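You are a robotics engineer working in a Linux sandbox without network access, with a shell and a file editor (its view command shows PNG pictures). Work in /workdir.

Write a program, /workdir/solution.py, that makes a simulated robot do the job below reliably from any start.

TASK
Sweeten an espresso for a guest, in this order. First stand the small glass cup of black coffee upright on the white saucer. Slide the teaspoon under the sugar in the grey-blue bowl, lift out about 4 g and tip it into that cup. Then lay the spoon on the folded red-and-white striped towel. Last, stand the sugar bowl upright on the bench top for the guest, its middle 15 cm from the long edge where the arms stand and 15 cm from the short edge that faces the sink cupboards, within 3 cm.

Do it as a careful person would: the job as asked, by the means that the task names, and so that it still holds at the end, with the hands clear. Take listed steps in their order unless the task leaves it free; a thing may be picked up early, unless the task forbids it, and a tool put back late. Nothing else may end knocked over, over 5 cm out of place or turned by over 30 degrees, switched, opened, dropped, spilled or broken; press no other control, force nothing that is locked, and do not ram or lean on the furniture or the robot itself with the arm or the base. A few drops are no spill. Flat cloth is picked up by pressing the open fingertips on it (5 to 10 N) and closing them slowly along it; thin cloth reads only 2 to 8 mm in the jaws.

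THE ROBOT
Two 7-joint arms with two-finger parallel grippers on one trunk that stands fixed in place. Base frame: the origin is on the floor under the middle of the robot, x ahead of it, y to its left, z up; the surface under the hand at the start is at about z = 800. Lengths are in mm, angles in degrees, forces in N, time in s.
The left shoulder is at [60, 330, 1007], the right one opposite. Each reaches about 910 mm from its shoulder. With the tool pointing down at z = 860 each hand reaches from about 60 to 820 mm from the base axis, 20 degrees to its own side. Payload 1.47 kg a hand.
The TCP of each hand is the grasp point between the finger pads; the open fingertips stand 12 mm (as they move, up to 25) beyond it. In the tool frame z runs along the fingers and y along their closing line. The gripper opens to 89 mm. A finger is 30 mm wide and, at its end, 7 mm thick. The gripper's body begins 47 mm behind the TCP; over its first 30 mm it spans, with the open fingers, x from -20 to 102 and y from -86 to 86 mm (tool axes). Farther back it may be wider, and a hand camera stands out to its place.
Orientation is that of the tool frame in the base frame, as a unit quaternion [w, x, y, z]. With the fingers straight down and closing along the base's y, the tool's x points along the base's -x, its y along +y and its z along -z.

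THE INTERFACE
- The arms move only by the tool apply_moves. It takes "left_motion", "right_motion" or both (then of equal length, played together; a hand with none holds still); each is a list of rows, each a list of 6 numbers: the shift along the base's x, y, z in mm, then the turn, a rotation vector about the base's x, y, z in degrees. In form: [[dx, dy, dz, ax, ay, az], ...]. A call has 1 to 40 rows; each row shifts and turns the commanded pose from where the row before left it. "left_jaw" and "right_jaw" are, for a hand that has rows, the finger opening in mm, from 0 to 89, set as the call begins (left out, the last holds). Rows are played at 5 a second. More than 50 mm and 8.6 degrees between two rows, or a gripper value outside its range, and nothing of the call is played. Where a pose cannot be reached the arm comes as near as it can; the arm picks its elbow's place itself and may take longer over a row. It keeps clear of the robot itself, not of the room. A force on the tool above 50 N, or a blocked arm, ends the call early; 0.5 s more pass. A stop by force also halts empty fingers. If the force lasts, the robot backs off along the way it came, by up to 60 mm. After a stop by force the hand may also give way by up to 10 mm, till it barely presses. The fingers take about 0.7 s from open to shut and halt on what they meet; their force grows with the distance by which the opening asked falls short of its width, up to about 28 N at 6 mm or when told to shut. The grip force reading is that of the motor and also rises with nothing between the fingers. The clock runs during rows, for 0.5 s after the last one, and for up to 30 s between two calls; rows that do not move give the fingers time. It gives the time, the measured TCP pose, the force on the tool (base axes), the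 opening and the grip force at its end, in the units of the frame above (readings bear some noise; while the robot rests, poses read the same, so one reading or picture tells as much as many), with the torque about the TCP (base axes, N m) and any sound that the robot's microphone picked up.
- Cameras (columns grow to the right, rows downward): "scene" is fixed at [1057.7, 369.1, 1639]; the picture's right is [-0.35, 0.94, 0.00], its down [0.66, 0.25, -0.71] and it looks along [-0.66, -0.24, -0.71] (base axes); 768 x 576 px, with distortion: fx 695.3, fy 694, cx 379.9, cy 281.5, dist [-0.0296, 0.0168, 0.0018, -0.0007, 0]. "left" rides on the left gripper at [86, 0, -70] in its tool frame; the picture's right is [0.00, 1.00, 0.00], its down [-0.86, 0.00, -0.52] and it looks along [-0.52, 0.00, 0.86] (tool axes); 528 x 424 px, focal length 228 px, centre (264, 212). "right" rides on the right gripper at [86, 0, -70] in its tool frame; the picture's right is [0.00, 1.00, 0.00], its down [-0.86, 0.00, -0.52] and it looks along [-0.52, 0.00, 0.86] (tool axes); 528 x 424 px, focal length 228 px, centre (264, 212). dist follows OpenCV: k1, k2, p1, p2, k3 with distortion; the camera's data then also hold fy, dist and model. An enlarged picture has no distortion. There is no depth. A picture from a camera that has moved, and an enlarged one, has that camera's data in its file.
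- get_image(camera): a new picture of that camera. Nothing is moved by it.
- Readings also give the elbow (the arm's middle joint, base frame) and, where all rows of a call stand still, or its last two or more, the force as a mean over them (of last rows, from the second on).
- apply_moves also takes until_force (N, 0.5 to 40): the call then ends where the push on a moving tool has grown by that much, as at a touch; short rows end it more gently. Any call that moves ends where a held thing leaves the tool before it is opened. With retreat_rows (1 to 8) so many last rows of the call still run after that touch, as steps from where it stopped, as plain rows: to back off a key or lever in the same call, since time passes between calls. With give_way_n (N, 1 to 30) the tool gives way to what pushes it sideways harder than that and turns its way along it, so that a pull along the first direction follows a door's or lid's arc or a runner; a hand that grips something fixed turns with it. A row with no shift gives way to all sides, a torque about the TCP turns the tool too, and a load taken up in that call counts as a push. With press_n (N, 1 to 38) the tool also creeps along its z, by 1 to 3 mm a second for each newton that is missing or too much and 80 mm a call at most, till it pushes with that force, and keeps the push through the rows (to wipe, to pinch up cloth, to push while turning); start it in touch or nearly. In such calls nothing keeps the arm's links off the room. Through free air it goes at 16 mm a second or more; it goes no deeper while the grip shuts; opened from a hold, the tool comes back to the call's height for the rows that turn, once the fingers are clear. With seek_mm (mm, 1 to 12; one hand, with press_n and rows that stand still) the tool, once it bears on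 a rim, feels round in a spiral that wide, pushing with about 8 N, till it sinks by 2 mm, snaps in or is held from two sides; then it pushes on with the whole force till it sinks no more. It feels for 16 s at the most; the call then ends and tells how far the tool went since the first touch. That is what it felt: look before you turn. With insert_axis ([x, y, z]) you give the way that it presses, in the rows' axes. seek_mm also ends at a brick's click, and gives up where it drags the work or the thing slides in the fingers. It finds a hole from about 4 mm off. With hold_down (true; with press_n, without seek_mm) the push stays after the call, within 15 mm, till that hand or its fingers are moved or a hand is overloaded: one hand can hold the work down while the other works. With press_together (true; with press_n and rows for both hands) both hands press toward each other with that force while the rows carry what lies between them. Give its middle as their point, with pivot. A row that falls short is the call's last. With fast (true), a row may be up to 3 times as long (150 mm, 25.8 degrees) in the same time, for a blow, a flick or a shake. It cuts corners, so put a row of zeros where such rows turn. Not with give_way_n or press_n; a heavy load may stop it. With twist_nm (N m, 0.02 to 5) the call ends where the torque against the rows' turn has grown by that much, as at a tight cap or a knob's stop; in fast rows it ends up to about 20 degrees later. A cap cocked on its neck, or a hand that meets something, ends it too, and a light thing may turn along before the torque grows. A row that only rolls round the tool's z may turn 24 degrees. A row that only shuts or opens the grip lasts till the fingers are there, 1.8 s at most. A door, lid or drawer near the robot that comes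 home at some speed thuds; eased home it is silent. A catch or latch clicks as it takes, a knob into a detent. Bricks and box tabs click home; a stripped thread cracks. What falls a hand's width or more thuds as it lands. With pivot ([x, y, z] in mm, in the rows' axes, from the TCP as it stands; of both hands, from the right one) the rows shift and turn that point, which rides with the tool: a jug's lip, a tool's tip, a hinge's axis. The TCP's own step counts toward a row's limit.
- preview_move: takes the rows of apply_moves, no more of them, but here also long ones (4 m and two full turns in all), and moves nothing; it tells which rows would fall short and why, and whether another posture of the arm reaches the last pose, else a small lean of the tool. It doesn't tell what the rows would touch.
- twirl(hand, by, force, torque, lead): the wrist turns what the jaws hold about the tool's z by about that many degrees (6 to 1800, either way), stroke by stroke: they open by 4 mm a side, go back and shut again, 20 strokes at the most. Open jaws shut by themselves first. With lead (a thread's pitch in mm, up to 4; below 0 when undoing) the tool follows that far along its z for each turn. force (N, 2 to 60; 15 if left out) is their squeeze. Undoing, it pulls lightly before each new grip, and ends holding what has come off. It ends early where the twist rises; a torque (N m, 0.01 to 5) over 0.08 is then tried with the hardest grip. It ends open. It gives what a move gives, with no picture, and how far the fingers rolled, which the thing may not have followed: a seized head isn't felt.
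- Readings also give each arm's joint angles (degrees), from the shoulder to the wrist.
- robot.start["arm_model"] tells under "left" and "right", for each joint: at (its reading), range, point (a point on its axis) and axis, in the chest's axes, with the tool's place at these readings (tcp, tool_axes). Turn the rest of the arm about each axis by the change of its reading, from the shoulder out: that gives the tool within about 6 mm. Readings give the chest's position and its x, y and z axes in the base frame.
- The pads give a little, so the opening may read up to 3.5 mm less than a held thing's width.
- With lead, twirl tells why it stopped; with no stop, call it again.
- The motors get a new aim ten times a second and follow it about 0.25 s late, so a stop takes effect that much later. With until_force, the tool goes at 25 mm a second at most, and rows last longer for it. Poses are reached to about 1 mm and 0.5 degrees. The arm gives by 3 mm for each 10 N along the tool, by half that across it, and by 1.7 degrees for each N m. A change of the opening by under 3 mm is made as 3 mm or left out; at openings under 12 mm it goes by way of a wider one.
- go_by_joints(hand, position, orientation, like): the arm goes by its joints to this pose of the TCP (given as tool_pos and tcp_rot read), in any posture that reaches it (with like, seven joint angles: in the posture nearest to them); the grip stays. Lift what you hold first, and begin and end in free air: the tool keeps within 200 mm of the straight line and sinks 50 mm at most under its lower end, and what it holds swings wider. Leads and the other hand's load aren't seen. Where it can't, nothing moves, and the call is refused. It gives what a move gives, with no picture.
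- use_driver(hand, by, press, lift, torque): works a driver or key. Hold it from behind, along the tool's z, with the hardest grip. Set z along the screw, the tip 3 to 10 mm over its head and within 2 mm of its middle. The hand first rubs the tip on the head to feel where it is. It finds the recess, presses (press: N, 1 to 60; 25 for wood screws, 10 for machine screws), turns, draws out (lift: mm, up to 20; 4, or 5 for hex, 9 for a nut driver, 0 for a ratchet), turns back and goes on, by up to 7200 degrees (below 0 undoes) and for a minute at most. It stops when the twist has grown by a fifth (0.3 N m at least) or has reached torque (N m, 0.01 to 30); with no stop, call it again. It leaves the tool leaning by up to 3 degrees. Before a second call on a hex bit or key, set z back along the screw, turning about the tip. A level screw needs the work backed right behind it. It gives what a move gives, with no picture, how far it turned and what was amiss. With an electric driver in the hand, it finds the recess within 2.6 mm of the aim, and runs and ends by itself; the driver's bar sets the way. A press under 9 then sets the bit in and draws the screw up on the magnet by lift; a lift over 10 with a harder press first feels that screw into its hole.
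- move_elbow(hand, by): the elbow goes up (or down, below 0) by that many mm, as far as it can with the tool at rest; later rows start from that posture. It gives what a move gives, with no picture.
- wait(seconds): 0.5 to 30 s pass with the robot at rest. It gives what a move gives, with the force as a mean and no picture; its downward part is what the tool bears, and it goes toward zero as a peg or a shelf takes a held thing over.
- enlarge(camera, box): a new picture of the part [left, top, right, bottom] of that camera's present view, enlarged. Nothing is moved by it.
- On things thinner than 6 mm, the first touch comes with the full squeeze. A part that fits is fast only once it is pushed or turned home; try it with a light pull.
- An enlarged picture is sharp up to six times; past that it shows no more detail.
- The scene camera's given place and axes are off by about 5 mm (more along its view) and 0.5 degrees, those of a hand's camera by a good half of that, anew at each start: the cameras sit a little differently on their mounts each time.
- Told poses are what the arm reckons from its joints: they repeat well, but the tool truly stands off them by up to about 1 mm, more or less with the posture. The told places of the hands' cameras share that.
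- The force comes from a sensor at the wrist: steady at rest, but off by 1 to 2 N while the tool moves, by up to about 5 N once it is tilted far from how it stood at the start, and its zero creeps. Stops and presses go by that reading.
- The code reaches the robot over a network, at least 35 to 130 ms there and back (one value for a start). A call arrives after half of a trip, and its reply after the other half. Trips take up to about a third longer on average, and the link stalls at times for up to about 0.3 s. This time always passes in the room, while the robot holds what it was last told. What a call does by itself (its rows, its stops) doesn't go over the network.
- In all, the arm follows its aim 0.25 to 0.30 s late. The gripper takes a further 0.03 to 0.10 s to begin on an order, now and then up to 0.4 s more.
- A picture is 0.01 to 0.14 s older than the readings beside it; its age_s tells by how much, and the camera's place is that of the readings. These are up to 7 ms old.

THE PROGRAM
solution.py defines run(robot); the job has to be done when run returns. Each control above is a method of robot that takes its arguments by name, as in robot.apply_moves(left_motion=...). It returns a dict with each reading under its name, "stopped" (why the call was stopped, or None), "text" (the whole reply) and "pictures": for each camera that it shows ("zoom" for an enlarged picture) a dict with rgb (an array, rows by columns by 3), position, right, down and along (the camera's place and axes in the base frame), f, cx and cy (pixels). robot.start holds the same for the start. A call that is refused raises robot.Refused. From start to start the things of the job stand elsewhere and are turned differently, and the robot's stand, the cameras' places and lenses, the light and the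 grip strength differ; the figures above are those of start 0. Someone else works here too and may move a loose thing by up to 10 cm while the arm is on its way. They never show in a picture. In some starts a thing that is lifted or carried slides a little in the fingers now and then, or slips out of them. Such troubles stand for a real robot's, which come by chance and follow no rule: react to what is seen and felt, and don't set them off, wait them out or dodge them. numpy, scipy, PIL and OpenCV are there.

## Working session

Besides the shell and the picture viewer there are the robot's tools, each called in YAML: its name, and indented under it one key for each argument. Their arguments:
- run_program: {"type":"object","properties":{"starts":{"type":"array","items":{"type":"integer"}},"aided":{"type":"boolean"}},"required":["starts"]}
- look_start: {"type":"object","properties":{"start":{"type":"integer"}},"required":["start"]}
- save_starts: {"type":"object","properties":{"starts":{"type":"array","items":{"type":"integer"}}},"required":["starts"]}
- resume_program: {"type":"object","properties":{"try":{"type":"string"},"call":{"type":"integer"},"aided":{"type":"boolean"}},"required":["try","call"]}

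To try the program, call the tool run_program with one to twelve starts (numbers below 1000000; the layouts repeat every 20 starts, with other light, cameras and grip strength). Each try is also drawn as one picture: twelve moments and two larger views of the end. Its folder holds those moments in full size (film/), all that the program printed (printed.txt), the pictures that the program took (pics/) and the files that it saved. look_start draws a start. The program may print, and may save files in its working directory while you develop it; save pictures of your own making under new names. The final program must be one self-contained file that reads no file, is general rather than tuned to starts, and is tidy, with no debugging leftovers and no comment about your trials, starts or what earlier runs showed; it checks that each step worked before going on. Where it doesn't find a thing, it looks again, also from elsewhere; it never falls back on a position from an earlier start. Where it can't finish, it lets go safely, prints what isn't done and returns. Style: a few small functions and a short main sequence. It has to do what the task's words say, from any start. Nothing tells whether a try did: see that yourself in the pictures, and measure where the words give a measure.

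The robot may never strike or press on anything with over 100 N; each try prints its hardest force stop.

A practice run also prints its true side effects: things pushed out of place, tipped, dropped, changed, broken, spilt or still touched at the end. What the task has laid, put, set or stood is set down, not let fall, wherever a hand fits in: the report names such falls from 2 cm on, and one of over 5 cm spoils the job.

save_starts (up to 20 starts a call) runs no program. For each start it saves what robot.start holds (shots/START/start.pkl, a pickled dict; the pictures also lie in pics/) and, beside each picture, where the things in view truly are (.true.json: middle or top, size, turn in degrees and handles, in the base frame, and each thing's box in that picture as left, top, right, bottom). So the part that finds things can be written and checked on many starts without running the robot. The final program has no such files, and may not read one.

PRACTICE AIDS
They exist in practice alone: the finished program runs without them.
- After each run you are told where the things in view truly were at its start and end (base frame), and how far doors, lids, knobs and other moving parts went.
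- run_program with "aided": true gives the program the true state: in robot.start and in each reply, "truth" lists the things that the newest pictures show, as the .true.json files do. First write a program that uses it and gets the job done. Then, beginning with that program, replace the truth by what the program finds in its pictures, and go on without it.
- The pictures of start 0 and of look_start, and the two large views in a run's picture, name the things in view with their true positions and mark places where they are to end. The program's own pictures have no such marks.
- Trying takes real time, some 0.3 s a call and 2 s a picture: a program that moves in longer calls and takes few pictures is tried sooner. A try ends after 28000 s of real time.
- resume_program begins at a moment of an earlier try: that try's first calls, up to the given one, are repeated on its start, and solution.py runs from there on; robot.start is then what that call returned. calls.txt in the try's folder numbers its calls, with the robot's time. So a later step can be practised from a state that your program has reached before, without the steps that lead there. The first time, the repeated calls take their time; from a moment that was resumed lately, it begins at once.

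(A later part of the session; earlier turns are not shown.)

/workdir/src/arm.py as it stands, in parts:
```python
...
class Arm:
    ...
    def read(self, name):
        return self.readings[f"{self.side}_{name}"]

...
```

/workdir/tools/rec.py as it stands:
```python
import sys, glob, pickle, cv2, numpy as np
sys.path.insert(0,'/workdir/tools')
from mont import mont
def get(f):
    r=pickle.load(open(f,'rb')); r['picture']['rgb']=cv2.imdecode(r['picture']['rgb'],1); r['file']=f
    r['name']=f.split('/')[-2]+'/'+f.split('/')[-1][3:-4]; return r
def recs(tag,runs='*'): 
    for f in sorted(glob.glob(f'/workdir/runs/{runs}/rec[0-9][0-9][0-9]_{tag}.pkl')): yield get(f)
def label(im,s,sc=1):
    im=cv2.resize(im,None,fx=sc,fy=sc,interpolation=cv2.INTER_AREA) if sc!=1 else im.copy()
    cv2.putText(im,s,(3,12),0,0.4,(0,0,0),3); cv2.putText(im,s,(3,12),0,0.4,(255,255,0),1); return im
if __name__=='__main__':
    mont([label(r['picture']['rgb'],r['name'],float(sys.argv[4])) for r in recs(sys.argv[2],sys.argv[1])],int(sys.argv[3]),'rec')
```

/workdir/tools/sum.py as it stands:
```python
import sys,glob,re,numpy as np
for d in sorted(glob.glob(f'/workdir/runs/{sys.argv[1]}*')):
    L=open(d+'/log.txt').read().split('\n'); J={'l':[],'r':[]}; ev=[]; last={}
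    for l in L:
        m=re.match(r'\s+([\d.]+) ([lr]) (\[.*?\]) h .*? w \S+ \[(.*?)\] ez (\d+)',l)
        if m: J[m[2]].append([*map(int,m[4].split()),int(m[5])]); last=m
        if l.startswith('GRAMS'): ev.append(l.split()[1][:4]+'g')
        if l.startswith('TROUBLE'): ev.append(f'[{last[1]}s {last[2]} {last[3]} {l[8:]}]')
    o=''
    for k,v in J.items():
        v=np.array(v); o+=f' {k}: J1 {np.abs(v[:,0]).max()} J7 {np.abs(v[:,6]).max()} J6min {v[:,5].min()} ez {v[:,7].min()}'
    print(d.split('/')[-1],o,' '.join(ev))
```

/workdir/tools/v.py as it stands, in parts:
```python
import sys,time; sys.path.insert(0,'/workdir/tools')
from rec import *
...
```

run_program:
  starts: [210,212,213,214,215,216,217,218,219]
  aided: true

```text
start 210: the program ran to its end; ended at 151 s after 124 calls; force stops 0; side effects: none; picture: runs/031_start210/film.png
truly, at the start (base frame, mm): small glass cup middle [660.0, 314.0, 838.0], turned 130.0 degrees; saucer middle [360.0, 441.0, 810.0], turned 174.0 degrees; teaspoon middle [396.0, -306.0, 807.0], turned -3.0 degrees; sugar bowl middle [400.0, 0.0, 883.0], turned -90.0 degrees; folded tea towel middle [602.0, -39.0, 808.0], turned -108.0 degrees; coffee bench front top [420.0, 570.0, 800.0], turned -90.0 degrees; sugar box middle [400.0, 0.0, 827.0], turned -90.0 degrees; cup size dial middle [632.0, 795.0, 1063.0], turned to -50.0 degrees (shut -50.0, open 50.0); steam machine brew button middle [638.0, 797.0, 1031.0], slid to -0.0 (shut 0.0, open 2.0); folding cup shelf middle [601.0, 878.0, 945.0], turned to 92.0 degrees (shut 0.0, open 92.0); steam wand middle [671.0, 807.0, 940.0], turned to 0.0 degrees (shut 0.0, open 72.0)
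truly, at the end (base frame, mm): small glass cup middle [579.0, -3.0, 855.0], turned 82.0 degrees; saucer middle [360.0, 441.0, 810.0], turned 174.0 degrees; teaspoon middle [396.0, -306.0, 807.0], turned -3.0 degrees; sugar bowl middle [400.0, 0.0, 883.0], turned -90.0 degrees; folded tea towel middle [602.0, -39.0, 808.0], turned -108.0 degrees; coffee bench front top [420.0, 570.0, 800.0], turned -90.0 degrees; double-wall glass mug middle [807.0, 513.0, 852.0], turned -6.0 degrees; froth dial middle [842.0, 236.0, 1029.0], turned to 60.0 degrees (shut -60.0, open 60.0); milk container lid middle [851.0, 229.0, 951.0], turned -98.0 degrees; steel waste bowl middle [820.0, -270.0, 835.0], turned -90.0 degrees; used vanilla coffee capsule middle [618.0, 737.0, 814.0], turned -86.0 degrees
truly, parts that move: cup size dial turns from -50 (shut) to 50 (open) degrees: -50 at the start, -50 to -50 on the way, -50 at the end; steam machine brew button slides from 0 (shut) to 2 (open) mm: -0 at the start, -0 to -0 on the way, -0 at the end; folding cup shelf turns from 0 (shut) to 92 (open) degrees: 92 at the start, 92 to 92 on the way, 92 at the end; steam wand turns from 0 (shut) to 72 (open) degrees: 0 at the start, 0 to 0 on the way, 0 at the end; froth dial turns from -60 (shut) to 60 (open) degrees: 60 at the start, 60 to 60 on the way, 60 at the end; latte machine capsule lid turns from 0 (shut) to 85 (open) degrees: -0 at the start, -0 to -0 on the way, -0 at the end; latte button slides from 0 (shut) to 2 (open) mm: -0 at the start, -0 to -0 on the way, -0 at the end; long coffee button slides from 0 (shut) to 2 (open) mm: -0 at the start, -0 to -0 on the way, -0 at the end
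The saucer was not found.
The cup does not stand in the middle of the saucer.
The saucer was not found.
The saucer was not found.
The saucer was not found.
Stopped: every attempt failed. Not done: stand the cup on the saucer; tip the sugar into the cup; lay the spoon on the towel; stand the sugar bowl in its place

start 212: the program ran to its end; ended at 234 s after 125 calls; force stops 0; side effects: none; picture: runs/031_start212/film.png
truly, at the start (base frame, mm): small glass cup middle [658.0, 445.0, 838.0], turned -1.0 degrees; saucer middle [438.0, 326.0, 810.0], turned -101.0 degrees; teaspoon middle [563.0, -222.0, 807.0], turned 120.0 degrees; sugar bowl middle [450.0, 0.0, 883.0], turned -90.0 degrees; folded tea towel middle [645.0, 2.0, 808.0], turned -134.0 degrees; coffee bench front top [470.0, 570.0, 800.0], turned -90.0 degrees; sugar box middle [450.0, 0.0, 827.0], turned -90.0 degrees; cup size dial middle [682.0, 795.0, 1063.0], turned to -50.0 degrees (shut -50.0, open 50.0); steam machine brew button middle [688.0, 797.0, 1031.0], slid to -0.0 (shut 0.0, open 2.0)
truly, at the end (base frame, mm): small glass cup middle [445.0, 314.0, 844.0], turned -55.0 degrees; saucer middle [438.0, 326.0, 810.0], turned -101.0 degrees; teaspoon middle [644.0, 1.0, 824.0], turned 29.0 degrees; sugar bowl middle [483.0, -228.0, 829.0], turned -92.0 degrees; folded tea towel middle [645.0, 2.0, 808.0], turned -134.0 degrees; coffee bench front top [470.0, 570.0, 800.0], turned -90.0 degrees; sugar box middle [450.0, 0.0, 827.0], turned -90.0 degrees; decaf coffee capsule middle [824.0, -66.0, 818.0], turned 55.0 degrees; steel waste bowl middle [870.0, -270.0, 835.0], turned -90.0 degrees; vanilla coffee capsule middle [872.0, -119.0, 818.0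], turned 105.0 degrees; decaf coffee capsule middle [873.0, -68.0, 818.0], turned -180.0 degrees; wooden capsule tray middle [875.0, -45.0, 809.0], turned -93.0 degrees; dark coffee capsule middle [833.0, 29.0, 818.0], turned -38.0 degrees; vanilla coffee capsule middle [918.0, -119.0, 818.0], turned -101.0 degrees; mild coffee capsule middle [877.0, -19.0, 818.0], turned 104.0 degrees
truly, parts that move: cup size dial turns from -50 (shut) to 50 (open) degrees: -50 at the start, -50 to -50 on the way, -50 at the end; steam machine brew button slides from 0 (shut) to 2 (open) mm: -0 at the start, -0 to -0 on the way, -0 at the end; froth dial turns from -60 (shut) to 60 (open) degrees: 60 at the start, 60 to 60 on the way, 60 at the end; latte machine capsule lid turns from 0 (shut) to 85 (open) degrees: -0 at the start, -0 to -0 on the way, -0 at the end; latte button slides from 0 (shut) to 2 (open) mm: -0 at the start, -0 to -0 on the way, -0 at the end
The job is done.

start 213: the program ran to its end; ended at 378 s after 206 calls; force stops 0; side effects: none; picture: runs/031_start213/film.png
truly, at the start (base frame, mm): small glass cup middle [723.0, 235.0, 838.0], turned 155.0 degrees; saucer middle [458.0, 378.0, 810.0], turned -147.0 degrees; teaspoon middle [483.0, -184.0, 807.0], turned 173.0 degrees; sugar bowl middle [450.0, -50.0, 883.0], turned -90.0 degrees; folded tea towel middle [642.0, -27.0, 808.0], turned 170.0 degrees; coffee bench front top [470.0, 520.0, 800.0], turned -90.0 degrees; sugar box middle [450.0, -50.0, 827.0], turned -90.0 degrees; folding cup shelf middle [651.0, 829.0, 945.0], turned to 92.0 degrees (shut 0.0, open 92.0); used vanilla coffee capsule middle [667.0, 687.0, 814.0], turned -86.0 degrees; steam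 wand middle [721.0, 758.0, 940.0], turned to 0.0 degrees (shut 0.0, open 72.0)
truly, at the end (base frame, mm): small glass cup middle [452.0, 386.0, 844.0], turned 134.0 degrees; saucer middle [458.0, 378.0, 810.0], turned -147.0 degrees; teaspoon middle [640.0, -24.0, 824.0], turned 28.0 degrees; sugar bowl middle [480.0, -277.0, 829.0], turned -90.0 degrees; folded tea towel middle [642.0, -26.0, 808.0], turned 170.0 degrees; coffee bench front top [470.0, 520.0, 800.0], turned -90.0 degrees; sugar box middle [450.0, -50.0, 827.0], turned -90.0 degrees; decaf coffee capsule middle [824.0, -116.0, 818.0], turned 55.0 degrees; steel waste bowl middle [870.0, -320.0, 835.0], turned -90.0 degrees; decaf coffee capsule middle [873.0, -118.0, 818.0], turned -180.0 degrees; wooden capsule tray middle [875.0, -95.0, 809.0], turned -93.0 degrees; dark coffee capsule middle [833.0, -21.0, 818.0], turned -38.0 degrees; used vanilla coffee capsule middle [667.0, 687.0, 814.0], turned -86.0 degrees; mild coffee capsule middle [877.0, -69.0, 818.0], turned 104.0 degrees; double-wall glass mug middle [857.0, 463.0, 852.0], turned -6.0 degrees
truly, parts that move: folding cup shelf turns from 0 (shut) to 92 (open) degrees: 92 at the start, 92 to 92 on the way, 92 at the end; steam wand turns from 0 (shut) to 72 (open) degrees: 0 at the start, 0 to 0 on the way, 0 at the end; froth dial turns from -60 (shut) to 60 (open) degrees: 60 at the start, 60 to 60 on the way, 60 at the end; latte machine capsule lid turns from 0 (shut) to 85 (open) degrees: -0 at the start, -0 to -0 on the way, -0 at the end; latte button slides from 0 (shut) to 2 (open) mm: -0 at the start, -0 to -0 on the way, -0 at the end
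The spoon was lost from sight.
The spoon slipped out of the left hand.
The job is done.

start 214: the program ran to its end; ended at 317 s after 162 calls; force stops 0; side effects: none; picture: runs/031_start214/film.png
truly, at the start (base frame, mm): small glass cup middle [624.0, 308.0, 838.0], turned 68.0 degrees; saucer middle [358.0, 201.0, 810.0], turned 4.0 degrees; teaspoon middle [348.0, -300.0, 807.0], turned -94.0 degrees; sugar bowl middle [400.0, 0.0, 883.0], turned -90.0 degrees; folded tea towel middle [600.0, -51.0, 808.0], turned -93.0 degrees; coffee bench front top [420.0, 570.0, 800.0], turned -90.0 degrees; sugar box middle [400.0, 0.0, 827.0], turned -90.0 degrees; used vanilla coffee capsule middle [618.0, 737.0, 814.0], turned -86.0 degrees; steam wand middle [671.0, 807.0, 940.0], turned to 0.0 degrees (shut 0.0, open 72.0); steam machine drip tray middle [642.0, 833.0, 828.0], turned -55.0 degrees; decaf coffee capsule middle [774.0, -66.0, 818.0], turned 55.0 degrees
truly, at the end (base frame, mm): small glass cup middle [360.0, 214.0, 844.0], turned 89.0 degrees; saucer middle [358.0, 201.0, 810.0], turned 4.0 degrees; teaspoon middle [600.0, -51.0, 824.0], turned 27.0 degrees; sugar bowl middle [427.0, -228.0, 829.0], turned -91.0 degrees; folded tea towel middle [600.0, -51.0, 808.0], turned -93.0 degrees; coffee bench front top [420.0, 570.0, 800.0], turned -90.0 degrees; sugar box middle [400.0, 0.0, 827.0], turned -90.0 degrees; decaf coffee capsule middle [774.0, -66.0, 818.0], turned 55.0 degrees; steel waste bowl middle [820.0, -270.0, 835.0], turned -90.0 degrees; vanilla coffee capsule middle [822.0, -119.0, 818.0], turned 105.0 degrees; double-wall glass mug middle [807.0, 513.0, 852.0], turned -6.0 degrees; decaf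 coffee capsule middle [823.0, -68.0, 818.0], turned -180.0 degrees; froth dial middle [842.0, 236.0, 1029.0], turned to 60.0 degrees (shut -60.0, open 60.0); wooden capsule tray middle [825.0, -45.0, 809.0], turned -93.0 degrees; dark coffee capsule middle [783.0, 29.0, 818.0], turned -38.0 degrees; milk container lid middle [851.0, 229.0, 951.0], turned -98.0 degrees
truly, parts that move: steam wand turns from 0 (shut) to 72 (open) degrees: 0 at the start, 0 to 0 on the way, 0 at the end; froth dial turns from -60 (shut) to 60 (open) degrees: 60 at the start, 60 to 60 on the way, 60 at the end; latte machine capsule lid turns from 0 (shut) to 85 (open) degrees: -0 at the start, -0 to -0 on the way, -0 at the end; espresso button slides from 0 (shut) to 2 (open) mm: -0 at the start, -0 to -0 on the way, -0 at the end; long coffee button slides from 0 (shut) to 2 (open) mm: -0 at the start, -0 to -0 on the way, -0 at the end; latte button slides from 0 (shut) to 2 (open) mm: -0 at the start, -0 to -0 on the way, -0 at the end; frother button slides from 0 (shut) to 2 (open) mm: -0 at the start, -0 to -0 on the way, -0 at the end
The spoon was lost from sight.
The job is done.

start 215: the program ran to its end; ended at 338 s after 188 calls; force stops 0; side effects: teaspoon tipped; picture: runs/031_start215/film.png
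truly, at the start (base frame, mm): small glass cup middle [706.0, 405.0, 838.0], turned -76.0 degrees; saucer middle [458.0, 176.0, 810.0], turned 28.0 degrees; teaspoon middle [436.0, -234.0, 807.0], turned 111.0 degrees; sugar bowl middle [500.0, -50.0, 883.0], turned -90.0 degrees; folded tea towel middle [676.0, -100.0, 808.0], turned 92.0 degrees; coffee bench front top [520.0, 520.0, 800.0], turned -90.0 degrees; sugar box middle [500.0, -50.0, 827.0], turned -90.0 degrees; cup size dial middle [732.0, 745.0, 1063.0], turned to -50.0 degrees (shut -50.0, open 50.0); steam machine brew button middle [738.0, 747.0, 1031.0], slid to -0.0 (shut 0.0, open 2.0)
truly, at the end (base frame, mm): small glass cup middle [459.0, 164.0, 844.0], turned -95.0 degrees; saucer middle [458.0, 176.0, 810.0], turned 28.0 degrees; teaspoon middle [677.0, -99.0, 825.0], turned 21.0 degrees; sugar bowl middle [527.0, -279.0, 829.0], turned -90.0 degrees; folded tea towel middle [676.0, -101.0, 808.0], turned 92.0 degrees; coffee bench front top [520.0, 520.0, 800.0], turned -90.0 degrees; sugar box middle [500.0, -50.0, 827.0], turned -90.0 degrees; decaf coffee capsule middle [874.0, -116.0, 818.0], turned 55.0 degrees; steel waste bowl middle [920.0, -320.0, 835.0], turned -90.0 degrees; used dark coffee capsule middle [917.0, -301.0, 817.0], turned -90.0 degrees; used mild coffee capsule middle [924.0, -340.0, 817.0], turned -20.0 degrees; vanilla coffee capsule middle [922.0, -169.0, 818.0], turned 105.0 degrees; decaf coffee capsule middle [923.0, -118.0, 818.0], turned -180.0 degrees; wooden capsule tray middle [925.0, -95.0, 809.0], turned -93.0 degrees; dark coffee capsule middle [883.0, -21.0, 818.0], turned -38.0 degrees; vanilla coffee capsule middle [968.0, -169.0, 818.0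], turned -101.0 degrees
truly, parts that move: cup size dial turns from -50 (shut) to 50 (open) degrees: -50 at the start, -50 to -50 on the way, -50 at the end; steam machine brew button slides from 0 (shut) to 2 (open) mm: -0 at the start, -0 to -0 on the way, -0 at the end; milk spout turns from 0 (shut) to 75 (open) degrees: 0 at the start, 0 to 0 on the way, 0 at the end; froth dial turns from -60 (shut) to 60 (open) degrees: 60 at the start, 60 to 60 on the way, 60 at the end; latte machine capsule lid turns from 0 (shut) to 85 (open) degrees: -0 at the start, -0 to -0 on the way, -0 at the end; steam wand turns from 0 (shut) to 72 (open) degrees: 0 at the start, 0 to 0 on the way, 0 at the end
The cup slipped out of the left hand.
The spoon slipped out of the left hand.
The job is done.

start 216: the program ran to its end; ended at 241 s after 124 calls; force stops 0; side effects: none; picture: runs/031_start216/film.png
truly, at the start (base frame, mm): small glass cup middle [685.0, 419.0, 838.0], turned -139.0 degrees; saucer middle [508.0, 304.0, 810.0], turned -21.0 degrees; teaspoon middle [525.0, -318.0, 807.0], turned 104.0 degrees; sugar bowl middle [500.0, -100.0, 883.0], turned -90.0 degrees; folded tea towel middle [709.0, -118.0, 808.0], turned -137.0 degrees; coffee bench front top [520.0, 470.0, 800.0], turned -90.0 degrees; sugar box middle [500.0, -100.0, 827.0], turned -90.0 degrees; cup size dial middle [732.0, 695.0, 1063.0], turned to -50.0 degrees (shut -50.0, open 50.0); steam machine brew button middle [738.0, 697.0, 1031.0], slid to -0.0 (shut 0.0, open 2.0); folding cup shelf middle [701.0, 779.0, 945.0], turned to 92.0 degrees (shut 0.0, open 92.0)
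truly, at the end (base frame, mm): small glass cup middle [502.0, 295.0, 844.0], turned -135.0 degrees; saucer middle [508.0, 304.0, 810.0], turned -21.0 degrees; teaspoon middle [708.0, -118.0, 824.0], turned 18.0 degrees; sugar bowl middle [532.0, -328.0, 829.0], turned -91.0 degrees; folded tea towel middle [709.0, -118.0, 808.0], turned -137.0 degrees; coffee bench front top [520.0, 470.0, 800.0], turned -90.0 degrees; sugar box middle [500.0, -100.0, 827.0], turned -90.0 degrees; decaf coffee capsule middle [874.0, -166.0, 818.0], turned 55.0 degrees; steel waste bowl middle [920.0, -370.0, 835.0], turned -90.0 degrees; vanilla coffee capsule middle [922.0, -219.0, 818.0], turned 105.0 degrees; decaf coffee capsule middle [923.0, -168.0, 818.0], turned -180.0 degrees; cup size dial middle [732.0, 695.0, 1063.0], turned to -50.0 degrees (shut -50.0, open 50.0); steam machine brew button middle [738.0, 697.0, 1031.0], slid to -0.0 (shut 0.0, open 2.0); wooden capsule tray middle [925.0, -145.0, 809.0], turned -93.0 degrees; dark coffee capsule middle [883.0, -71.0, 818.0], turned -38.0 degrees; used vanilla coffee capsule middle [717.0, 637.0, 814.0], turned -86.0 degrees
truly, parts that move: cup size dial turns from -50 (shut) to 50 (open) degrees: -50 at the start, -50 to -50 on the way, -50 at the end; steam machine brew button slides from 0 (shut) to 2 (open) mm: -0 at the start, -0 to -0 on the way, -0 at the end; folding cup shelf turns from 0 (shut) to 92 (open) degrees: 92 at the start, 92 to 92 on the way, 92 at the end; froth dial turns from -60 (shut) to 60 (open) degrees: 60 at the start, 60 to 60 on the way, 60 at the end; latte machine capsule lid turns from 0 (shut) to 85 (open) degrees: -0 at the start, -0 to -0 on the way, -0 at the end; steam wand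 turns from 0 (shut) to 72 (open) degrees: 0 at the start, 0 to 0 on the way, 0 at the end; steam machine power switch turns from -22 (shut) to 22 (open) degrees: 22 at the start, 22 to 22 on the way, 22 at the end
The job is done.

start 217: the program ran to its end; ended at 289 s after 146 calls; force stops 0; side effects: none; picture: runs/031_start217/film.png
truly, at the start (base frame, mm): small glass cup middle [667.0, 168.0, 838.0], turned -2.0 degrees; saucer middle [432.0, 170.0, 810.0], turned 143.0 degrees; teaspoon middle [336.0, -412.0, 807.0], turned 0.0 degrees; sugar bowl middle [400.0, -100.0, 883.0], turned -90.0 degrees; folded tea towel middle [610.0, -170.0, 808.0], turned 8.0 degrees; coffee bench front top [420.0, 470.0, 800.0], turned -90.0 degrees; cup size dial middle [632.0, 695.0, 1063.0], turned to -50.0 degrees (shut -50.0, open 50.0); steam machine brew button middle [638.0, 697.0, 1031.0], slid to -0.0 (shut 0.0, open 2.0); sugar box middle [400.0, -100.0, 827.0], turned -90.0 degrees; folding cup shelf middle [601.0, 779.0, 945.0], turned to 92.0 degrees (shut 0.0, open 92.0); steam wand middle [671.0, 708.0, 940.0], turned to 0.0 degrees (shut 0.0, open 72.0); used vanilla coffee capsule middle [617.0, 637.0, 814.0], turned -86.0 degrees; steam machine drip tray middle [642.0, 733.0, 828.0], turned -55.0 degrees
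truly, at the end (base frame, mm): small glass cup middle [445.0, 174.0, 844.0], turned 22.0 degrees; saucer middle [432.0, 170.0, 810.0], turned 143.0 degrees; teaspoon middle [610.0, -169.0, 824.0], turned 16.0 degrees; sugar bowl middle [430.0, -327.0, 829.0], turned -93.0 degrees; folded tea towel middle [610.0, -170.0, 808.0], turned 8.0 degrees; coffee bench front top [420.0, 470.0, 800.0], turned -90.0 degrees; sugar box middle [400.0, -100.0, 827.0], turned -90.0 degrees; decaf coffee capsule middle [774.0, -166.0, 818.0], turned 55.0 degrees; steel waste bowl middle [820.0, -370.0, 835.0], turned -90.0 degrees; used dark coffee capsule middle [817.0, -351.0, 817.0], turned -90.0 degrees; used vanilla coffee capsule middle [617.0, 637.0, 814.0], turned -86.0 degrees; used mild coffee capsule middle [824.0, -390.0, 817.0], turned -20.0 degrees; vanilla coffee capsule middle [822.0, -219.0, 818.0], turned 105.0 degrees; double-wall glass mug middle [807.0, 413.0, 852.0], turned -6.0 degrees; decaf coffee capsule middle [823.0, -168.0, 818.0], turned -180.0 degrees; double-wall glass mug middle [751.0, 634.0, 852.0], turned 56.0 degrees
truly, parts that move: cup size dial turns from -50 (shut) to 50 (open) degrees: -50 at the start, -50 to -50 on the way, -50 at the end; steam machine brew button slides from 0 (shut) to 2 (open) mm: -0 at the start, -0 to -0 on the way, -0 at the end; folding cup shelf turns from 0 (shut) to 92 (open) degrees: 92 at the start, 92 to 92 on the way, 92 at the end; steam wand turns from 0 (shut) to 72 (open) degrees: 0 at the start, 0 to 0 on the way, 0 at the end; milk spout turns from 0 (shut) to 75 (open) degrees: 0 at the start, 0 to 0 on the way, 0 at the end; froth dial turns from -60 (shut) to 60 (open) degrees: 60 at the start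, 60 to 60 on the way, 60 at the end; latte machine capsule lid turns from 0 (shut) to 85 (open) degrees: -0 at the start, -0 to -0 on the way, -0 at the end; frother button slides from 0 (shut) to 2 (open) mm: -0 at the start, -0 to -0 on the way, -0 at the end
The job is done.

start 218: the program ran to its end; ended at 434 s after 222 calls; force stops 0; side effects: none; picture: runs/031_start218/film.png
truly, at the start (base frame, mm): small glass cup middle [624.0, 312.0, 838.0], turned 66.0 degrees; saucer middle [392.0, 178.0, 810.0], turned -98.0 degrees; teaspoon middle [525.0, -306.0, 807.0], turned 75.0 degrees; sugar bowl middle [450.0, -100.0, 883.0], turned -90.0 degrees; folded tea towel middle [676.0, -310.0, 808.0], turned 178.0 degrees; coffee bench front top [470.0, 470.0, 800.0], turned -90.0 degrees; sugar box middle [450.0, -100.0, 827.0], turned -90.0 degrees
truly, at the end (base frame, mm): small glass cup middle [398.0, 190.0, 844.0], turned 73.0 degrees; saucer middle [392.0, 178.0, 810.0], turned -98.0 degrees; teaspoon middle [673.0, -310.0, 824.0], turned 2.0 degrees; sugar bowl middle [482.0, -331.0, 829.0], turned -89.0 degrees; folded tea towel middle [676.0, -311.0, 808.0], turned 178.0 degrees; coffee bench front top [470.0, 470.0, 800.0], turned -90.0 degrees; sugar box middle [450.0, -100.0, 827.0], turned -90.0 degrees; steel waste bowl middle [870.0, -370.0, 835.0], turned -90.0 degrees; decaf coffee capsule middle [824.0, -166.0, 818.0], turned 55.0 degrees; used dark coffee capsule middle [867.0, -351.0, 817.0], turned -90.0 degrees; cup size dial middle [682.0, 695.0, 1063.0], turned to -50.0 degrees (shut -50.0, open 50.0); used mild coffee capsule middle [874.0, -390.0, 817.0], turned -20.0 degrees; steam machine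 brew button middle [688.0, 697.0, 1031.0], slid to -0.0 (shut 0.0, open 2.0); vanilla coffee capsule middle [872.0, -219.0, 818.0], turned 105.0 degrees; used vanilla coffee capsule middle [667.0, 637.0, 814.0], turned -86.0 degrees; decaf coffee capsule middle [873.0, -168.0, 818.0], turned -180.0 degrees
truly, parts that move: milk spout turns from 0 (shut) to 75 (open) degrees: 0 at the start, 0 to 0 on the way, 0 at the end; froth dial turns from -60 (shut) to 60 (open) degrees: 60 at the start, 60 to 60 on the way, 60 at the end; cup size dial turns from -50 (shut) to 50 (open) degrees: -50 at the start, -50 to -50 on the way, -50 at the end; steam machine brew button slides from 0 (shut) to 2 (open) mm: -0 at the start, -0 to -0 on the way, -0 at the end; latte machine capsule lid turns from 0 (shut) to 85 (open) degrees: -0 at the start, -0 to -0 on the way, -0 at the end; steam wand turns from 0 (shut) to 72 (open) degrees: 0 at the start, 0 to 0 on the way, 0 at the end; folding cup shelf turns from 0 (shut) to 92 (open) degrees: 92 at the start, 92 to 92 on the way, 92 at the end
The spoon was lost from sight.
The spoon was lost from sight.
The spoon was lost from sight.
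The spoon was lost from sight.
The job is done.

start 219: the program ran to its end; ended at 228 s after 126 calls; force stops 0; side effects: none; picture: runs/031_start219/film.png
truly, at the start (base frame, mm): small glass cup middle [602.0, 416.0, 838.0], turned -116.0 degrees; saucer middle [443.0, 208.0, 810.0], turned 138.0 degrees; teaspoon middle [581.0, -218.0, 807.0], turned -42.0 degrees; sugar bowl middle [450.0, -50.0, 883.0], turned -90.0 degrees; folded tea towel middle [675.0, -8.0, 808.0], turned 26.0 degrees; coffee bench front top [470.0, 520.0, 800.0], turned -90.0 degrees; sugar box middle [450.0, -50.0, 827.0], turned -90.0 degrees
truly, at the end (base frame, mm): small glass cup middle [435.0, 200.0, 844.0], turned -129.0 degrees; saucer middle [443.0, 208.0, 810.0], turned 138.0 degrees; teaspoon middle [674.0, -10.0, 824.0], turned 28.0 degrees; sugar bowl middle [485.0, -277.0, 829.0], turned -91.0 degrees; folded tea towel middle [675.0, -8.0, 808.0], turned 26.0 degrees; coffee bench front top [470.0, 520.0, 800.0], turned -90.0 degrees; sugar box middle [450.0, -50.0, 827.0], turned -90.0 degrees; decaf coffee capsule middle [824.0, -116.0, 818.0], turned 55.0 degrees; steel waste bowl middle [870.0, -320.0, 835.0], turned -90.0 degrees; used dark coffee capsule middle [867.0, -301.0, 817.0], turned -90.0 degrees; used mild coffee capsule middle [874.0, -340.0, 817.0], turned -20.0 degrees; vanilla coffee capsule middle [872.0, -169.0, 818.0], turned 105.0 degrees; decaf coffee capsule middle [873.0, -118.0, 818.0], turned -180.0 degrees; wooden capsule tray middle [875.0, -95.0, 809.0], turned -93.0 degrees; dark coffee capsule middle [833.0, -21.0, 818.0], turned -38.0 degrees; vanilla coffee capsule middle [918.0, -169.0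, 818.0], turned -101.0 degrees
truly, parts that move: milk spout turns from 0 (shut) to 75 (open) degrees: 0 at the start, 0 to 0 on the way, 0 at the end; froth dial turns from -60 (shut) to 60 (open) degrees: 60 at the start, 60 to 60 on the way, 60 at the end; latte machine capsule lid turns from 0 (shut) to 85 (open) degrees: -0 at the start, -0 to -0 on the way, -0 at the end; latte button slides from 0 (shut) to 2 (open) mm: -0 at the start, -0 to -0 on the way, -0 at the end; frother button slides from 0 (shut) to 2 (open) mm: -0 at the start, -0 to -0 on the way, -0 at the end
The job is done.
```

```bash
cd /workdir; python tools/sum.py 031 | cut -c1-420; head -60 runs/031_start210/log.txt | cut -c1-110; cat > tools/show.py <<'EOF'
exec(open('/workdir/tools/v.py').read())
run=sys.argv[1]; n=int(sys.argv[2]); w=1440//n if n>2 else 528
ims=[]
for k in sys.argv[3:]:
    rr,k=(k.split(':') if ':' in k else (run,k))
    r=get(glob.glob(f'/workdir/runs/{rr}/rec{int(k):03d}_*.pkl')[0]); ims.append(label(r['picture']['rgb'],r['name'],w/528))
ims+=[ims[0]*0]*(-len(ims)%n)
cv2.imwrite('/workdir/view/a.png',np.vstack([np.hstack(ims[k:k+n]) for k in range(0,len(ims),n)])[...,::-1])
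EOF
sed -i 's/^import sys,time; sys.path/import sys,time,glob; sys.path/' tools/v.py; python tools/show.py 031_start210 4 5 6 7 8 9 10 11 12
```

```text
031_start210  l: J1 56 J7 82 J6min 14 ez 1245 r: J1 16 J7 53 J6min 52 ez 1279 [24.9s l [ 430.  242. 1049.] the saucer was not found] [67.2s l [576. -11. 985.] the cup does not stand in the middle of the saucer] [92.2s l [ 429.  242. 1048.] the saucer was not found] [113.7s l [ 429.  241. 1048.] the saucer was not found] [136.2s l [ 429.  242. 1048.] the saucer was not found]
031_start212  l: J1 111 J7 133 J6min 15 ez 1193 r: J1 55 J7 136 J6min 37 ez 1192 3.63g
031_start213  l: J1 127 J7 133 J6min 14 ez 1208 r: J1 113 J7 158 J6min 37 ez 1205 [77.2s r [ 487. -195.  952.] the spoon was lost from sight] [147.5s l [ 457. -230.  922.] the spoon slipped out of the left hand] 4.76g 4.46g
031_start214  l: J1 125 J7 146 J6min 8 ez 1137 r: J1 63 J7 133 J6min 36 ez 1233 [87.4s r [ 531. -135.  956.] the spoon was lost from sight] 2.97g 3.93g
031_start215  l: J1 102 J7 139 J6min 29 ez 1188 r: J1 77 J7 157 J6min 25 ez 1197 [38.9s l [627. 345. 904.] the cup slipped out of the left hand] 3.86g [241.8s l [ 505. -234.  955.] the spoon slipped out of the left hand]
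031_start216  l: J1 96 J7 132 J6min 8 ez 1144 r: J1 71 J7 151 J6min 37 ez 1178 4.23g
031_start217  l: J1 130 J7 142 J6min 12 ez 1180 r: J1 52 J7 144 J6min 36 ez 1191 3.19g 2.66g 3.69g
031_start218  l: J1 109 J7 137 J6min 24 ez 1176 r: J1 64 J7 148 J6min 36 ez 1142 [102.2s r [ 604. -723.  956.] the spoon was lost from sight] [147.8s r [ 536. -562.  956.] the spoon was lost from sight] [194.1s r [ 533. -563.  955.] the spoon was lost from sight] [239.3s r [ 534. -562.  955.] the spoon was lost from sight] 4.41g
031_start219  l: J1 128 J7 137 J6min 21 ez 1148 r: J1 55 J7 141 J6min 37 ez 1170 3.83g
STEP survey
   rec 1 fingers
   fit 0.78 of 0.5 [ 2.1  0.3 -5.6  0.   0.   0. ]
SEE fingers [ 2.1  0.3 -5.6]
   rec 2 fingers
   fit 0.93 of 0.5 [-2.8  2.7  5.6  0.   0.   0. ]
SEE fingers [-2.8  2.7  5.6]
   6.7 r [ 513. -290. 1081.] h 0 F [0.0, 0.2, -0.3] w 88.8 [ 14  -5  -8 103   0  81   6] ez 1303 
   rec 3 corner
   fit 0.46 of 0.15 [-139.6  -94.     0.     0.6    0.     0. ]
SEE corner [ 277.9 -380.1  800. ] 1 err [-2.1 -0.1]
STEP seat_cup
   14.9 l [ 504.  304. 1048.] h -31 F [-0.3, 0.8, 0.7] w 88.8 [ 34 -29 -32 136  -3  44 -27] ez 1285 
   rec 4 saucer
   fit 0.16 of 0.05 [-151.2  201.1    0.     0.     0.     0. ]
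   rec 5 saucerZ
   fit 0.18 of 0.25 [ -5.1 -13.3   0.    0.    0.    0. ]
SEE saucer None
   17.4 l [ 561.  136. 1049.] h -21 F [0.2, 0.7, 0.5] w 88.8 [ 37  -8 -15 123  -4  37   3] ez 1304 
   rec 6 saucer
   fit 0.17 of 0.05 [  73.3 -186.1    0.     0.     0.     0. ]
   rec 7 saucerZ
   fit 0.23 of 0.25 [4.6 9.  0.  0.  0.  0. ]
SEE saucer None
   20.8 l [ 496.  460. 1048.] h 1 F [0.0, 0.3, 0.7] w 88.8 [ 20 -30 -36 136 -14  41  -6] ez 1283 
   rec 8 saucer
   fit 0.16 of 0.05 [-174.3  -69.     0.     0.     0.     0. ]
   rec 9 saucerZ
   fit 0.17 of 0.25 [16.4  8.1  0.   0.   0.   0. ]
SEE saucer None
   24.9 l [ 430.  242. 1049.] h -75 F [0.2, 0.2, 0.4] w 88.8 [ 56 -42 -45 136  -5  61 -58] ez 1251 
   rec 10 saucer
   fit 0.16 of 0.05 [ -53.1 -200.     0.     0.     0.     0. ]
   rec 11 saucerZ
   fit 0.22 of 0.25 [-1.2  0.2  0.   0.   0.   0. ]
SEE saucer None
TROUBLE the saucer was not found
   27.0 l [ 429.  242. 1049.] h -75 F [0.1, 0.0, 0.3] w 88.8 [ 56 -42 -45 136  -5  61 -58] ez 1251 
   28.5 l [ 450.  391. 1047.] h -46 F [-0.2, 0.3, 0.6] w 88.8 [ 38 -43 -48 136 -10  58 -48] ez 1245 
BY JOINTS from [ 38 -43 -48 136 -10  58 -48]
   30.4 l [ 451.  390. 1048.] h -46 F [-0.2, 0.4, 0.6] w 88.8 [ 19 -33 -34 136   8  58 -62] ez 1277 
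   31.4 r [ 513. -289. 1080.] h 0 F [0.3, 0.4, 0.0] w 88.8 [ 14  -5  -8 103   0  81   6] ez 1303 
   33.2 r [ 463. -422. 1048.] h 32 F [0.3, 0.1, 0.0] w 88.8 [ 16 -32 -33 137   5  52 -51] ez 1279 
BY JOINTS from [ 16 -32 -33 137   5  52 -51]
   34.9 r [ 464. -423. 1048.] h 33 F [0.1, 0.2, 0.1] w 88.8 [ 14 -30 -32 136   7  53 -53] ez 1282 
STEP seat_cup
   36.8 l [ 503.  303. 1049.] h -31 F [-0.1, 0.3, 0.6] w 88.8 [ 19 -26 -19 136   9  44 -36] ez 1293 
   rec 12 saucer
   fit 0.17 of 0.05 [  58.  -323.5    0.     0.     0.     0. ]
   rec 13 saucerZ
   fit 0.28 of 0.25 [7.4 6.2 0.  0.  0.  0. ]
SEE saucer [589.7 -27.1 800. ] 0 err [ 229.7 -468.1]
   39.4 l [ 597.  321. 1048.] h -1 F [-0.4, 0.1, 0.8] w 88.8 [ 10  -8  -9 123  -2  37   2] ez 1304 
   rec 14 cup
   fit 0.74 of 0.1 [ 43.4 -15.4   0.    0.    0.    0. ]
   rec 15 cupZ
   fit 0.87 of 0.28 [ 1.3 -0.7  0.   0.   0.   0. ]
   fit 0.48 of 0.3 [  0.    0.    0.  129.6   0.    0. ]
SEE cup [667.9 305.1 800. ] 130 err [-0.4  1.1]
   42.9 l [665. 305. 988.] h -24 F [0.0, 0.6, 0.5] w 82.0 [ 11   7 -11 117  34  27 -50] ez 1291 
```

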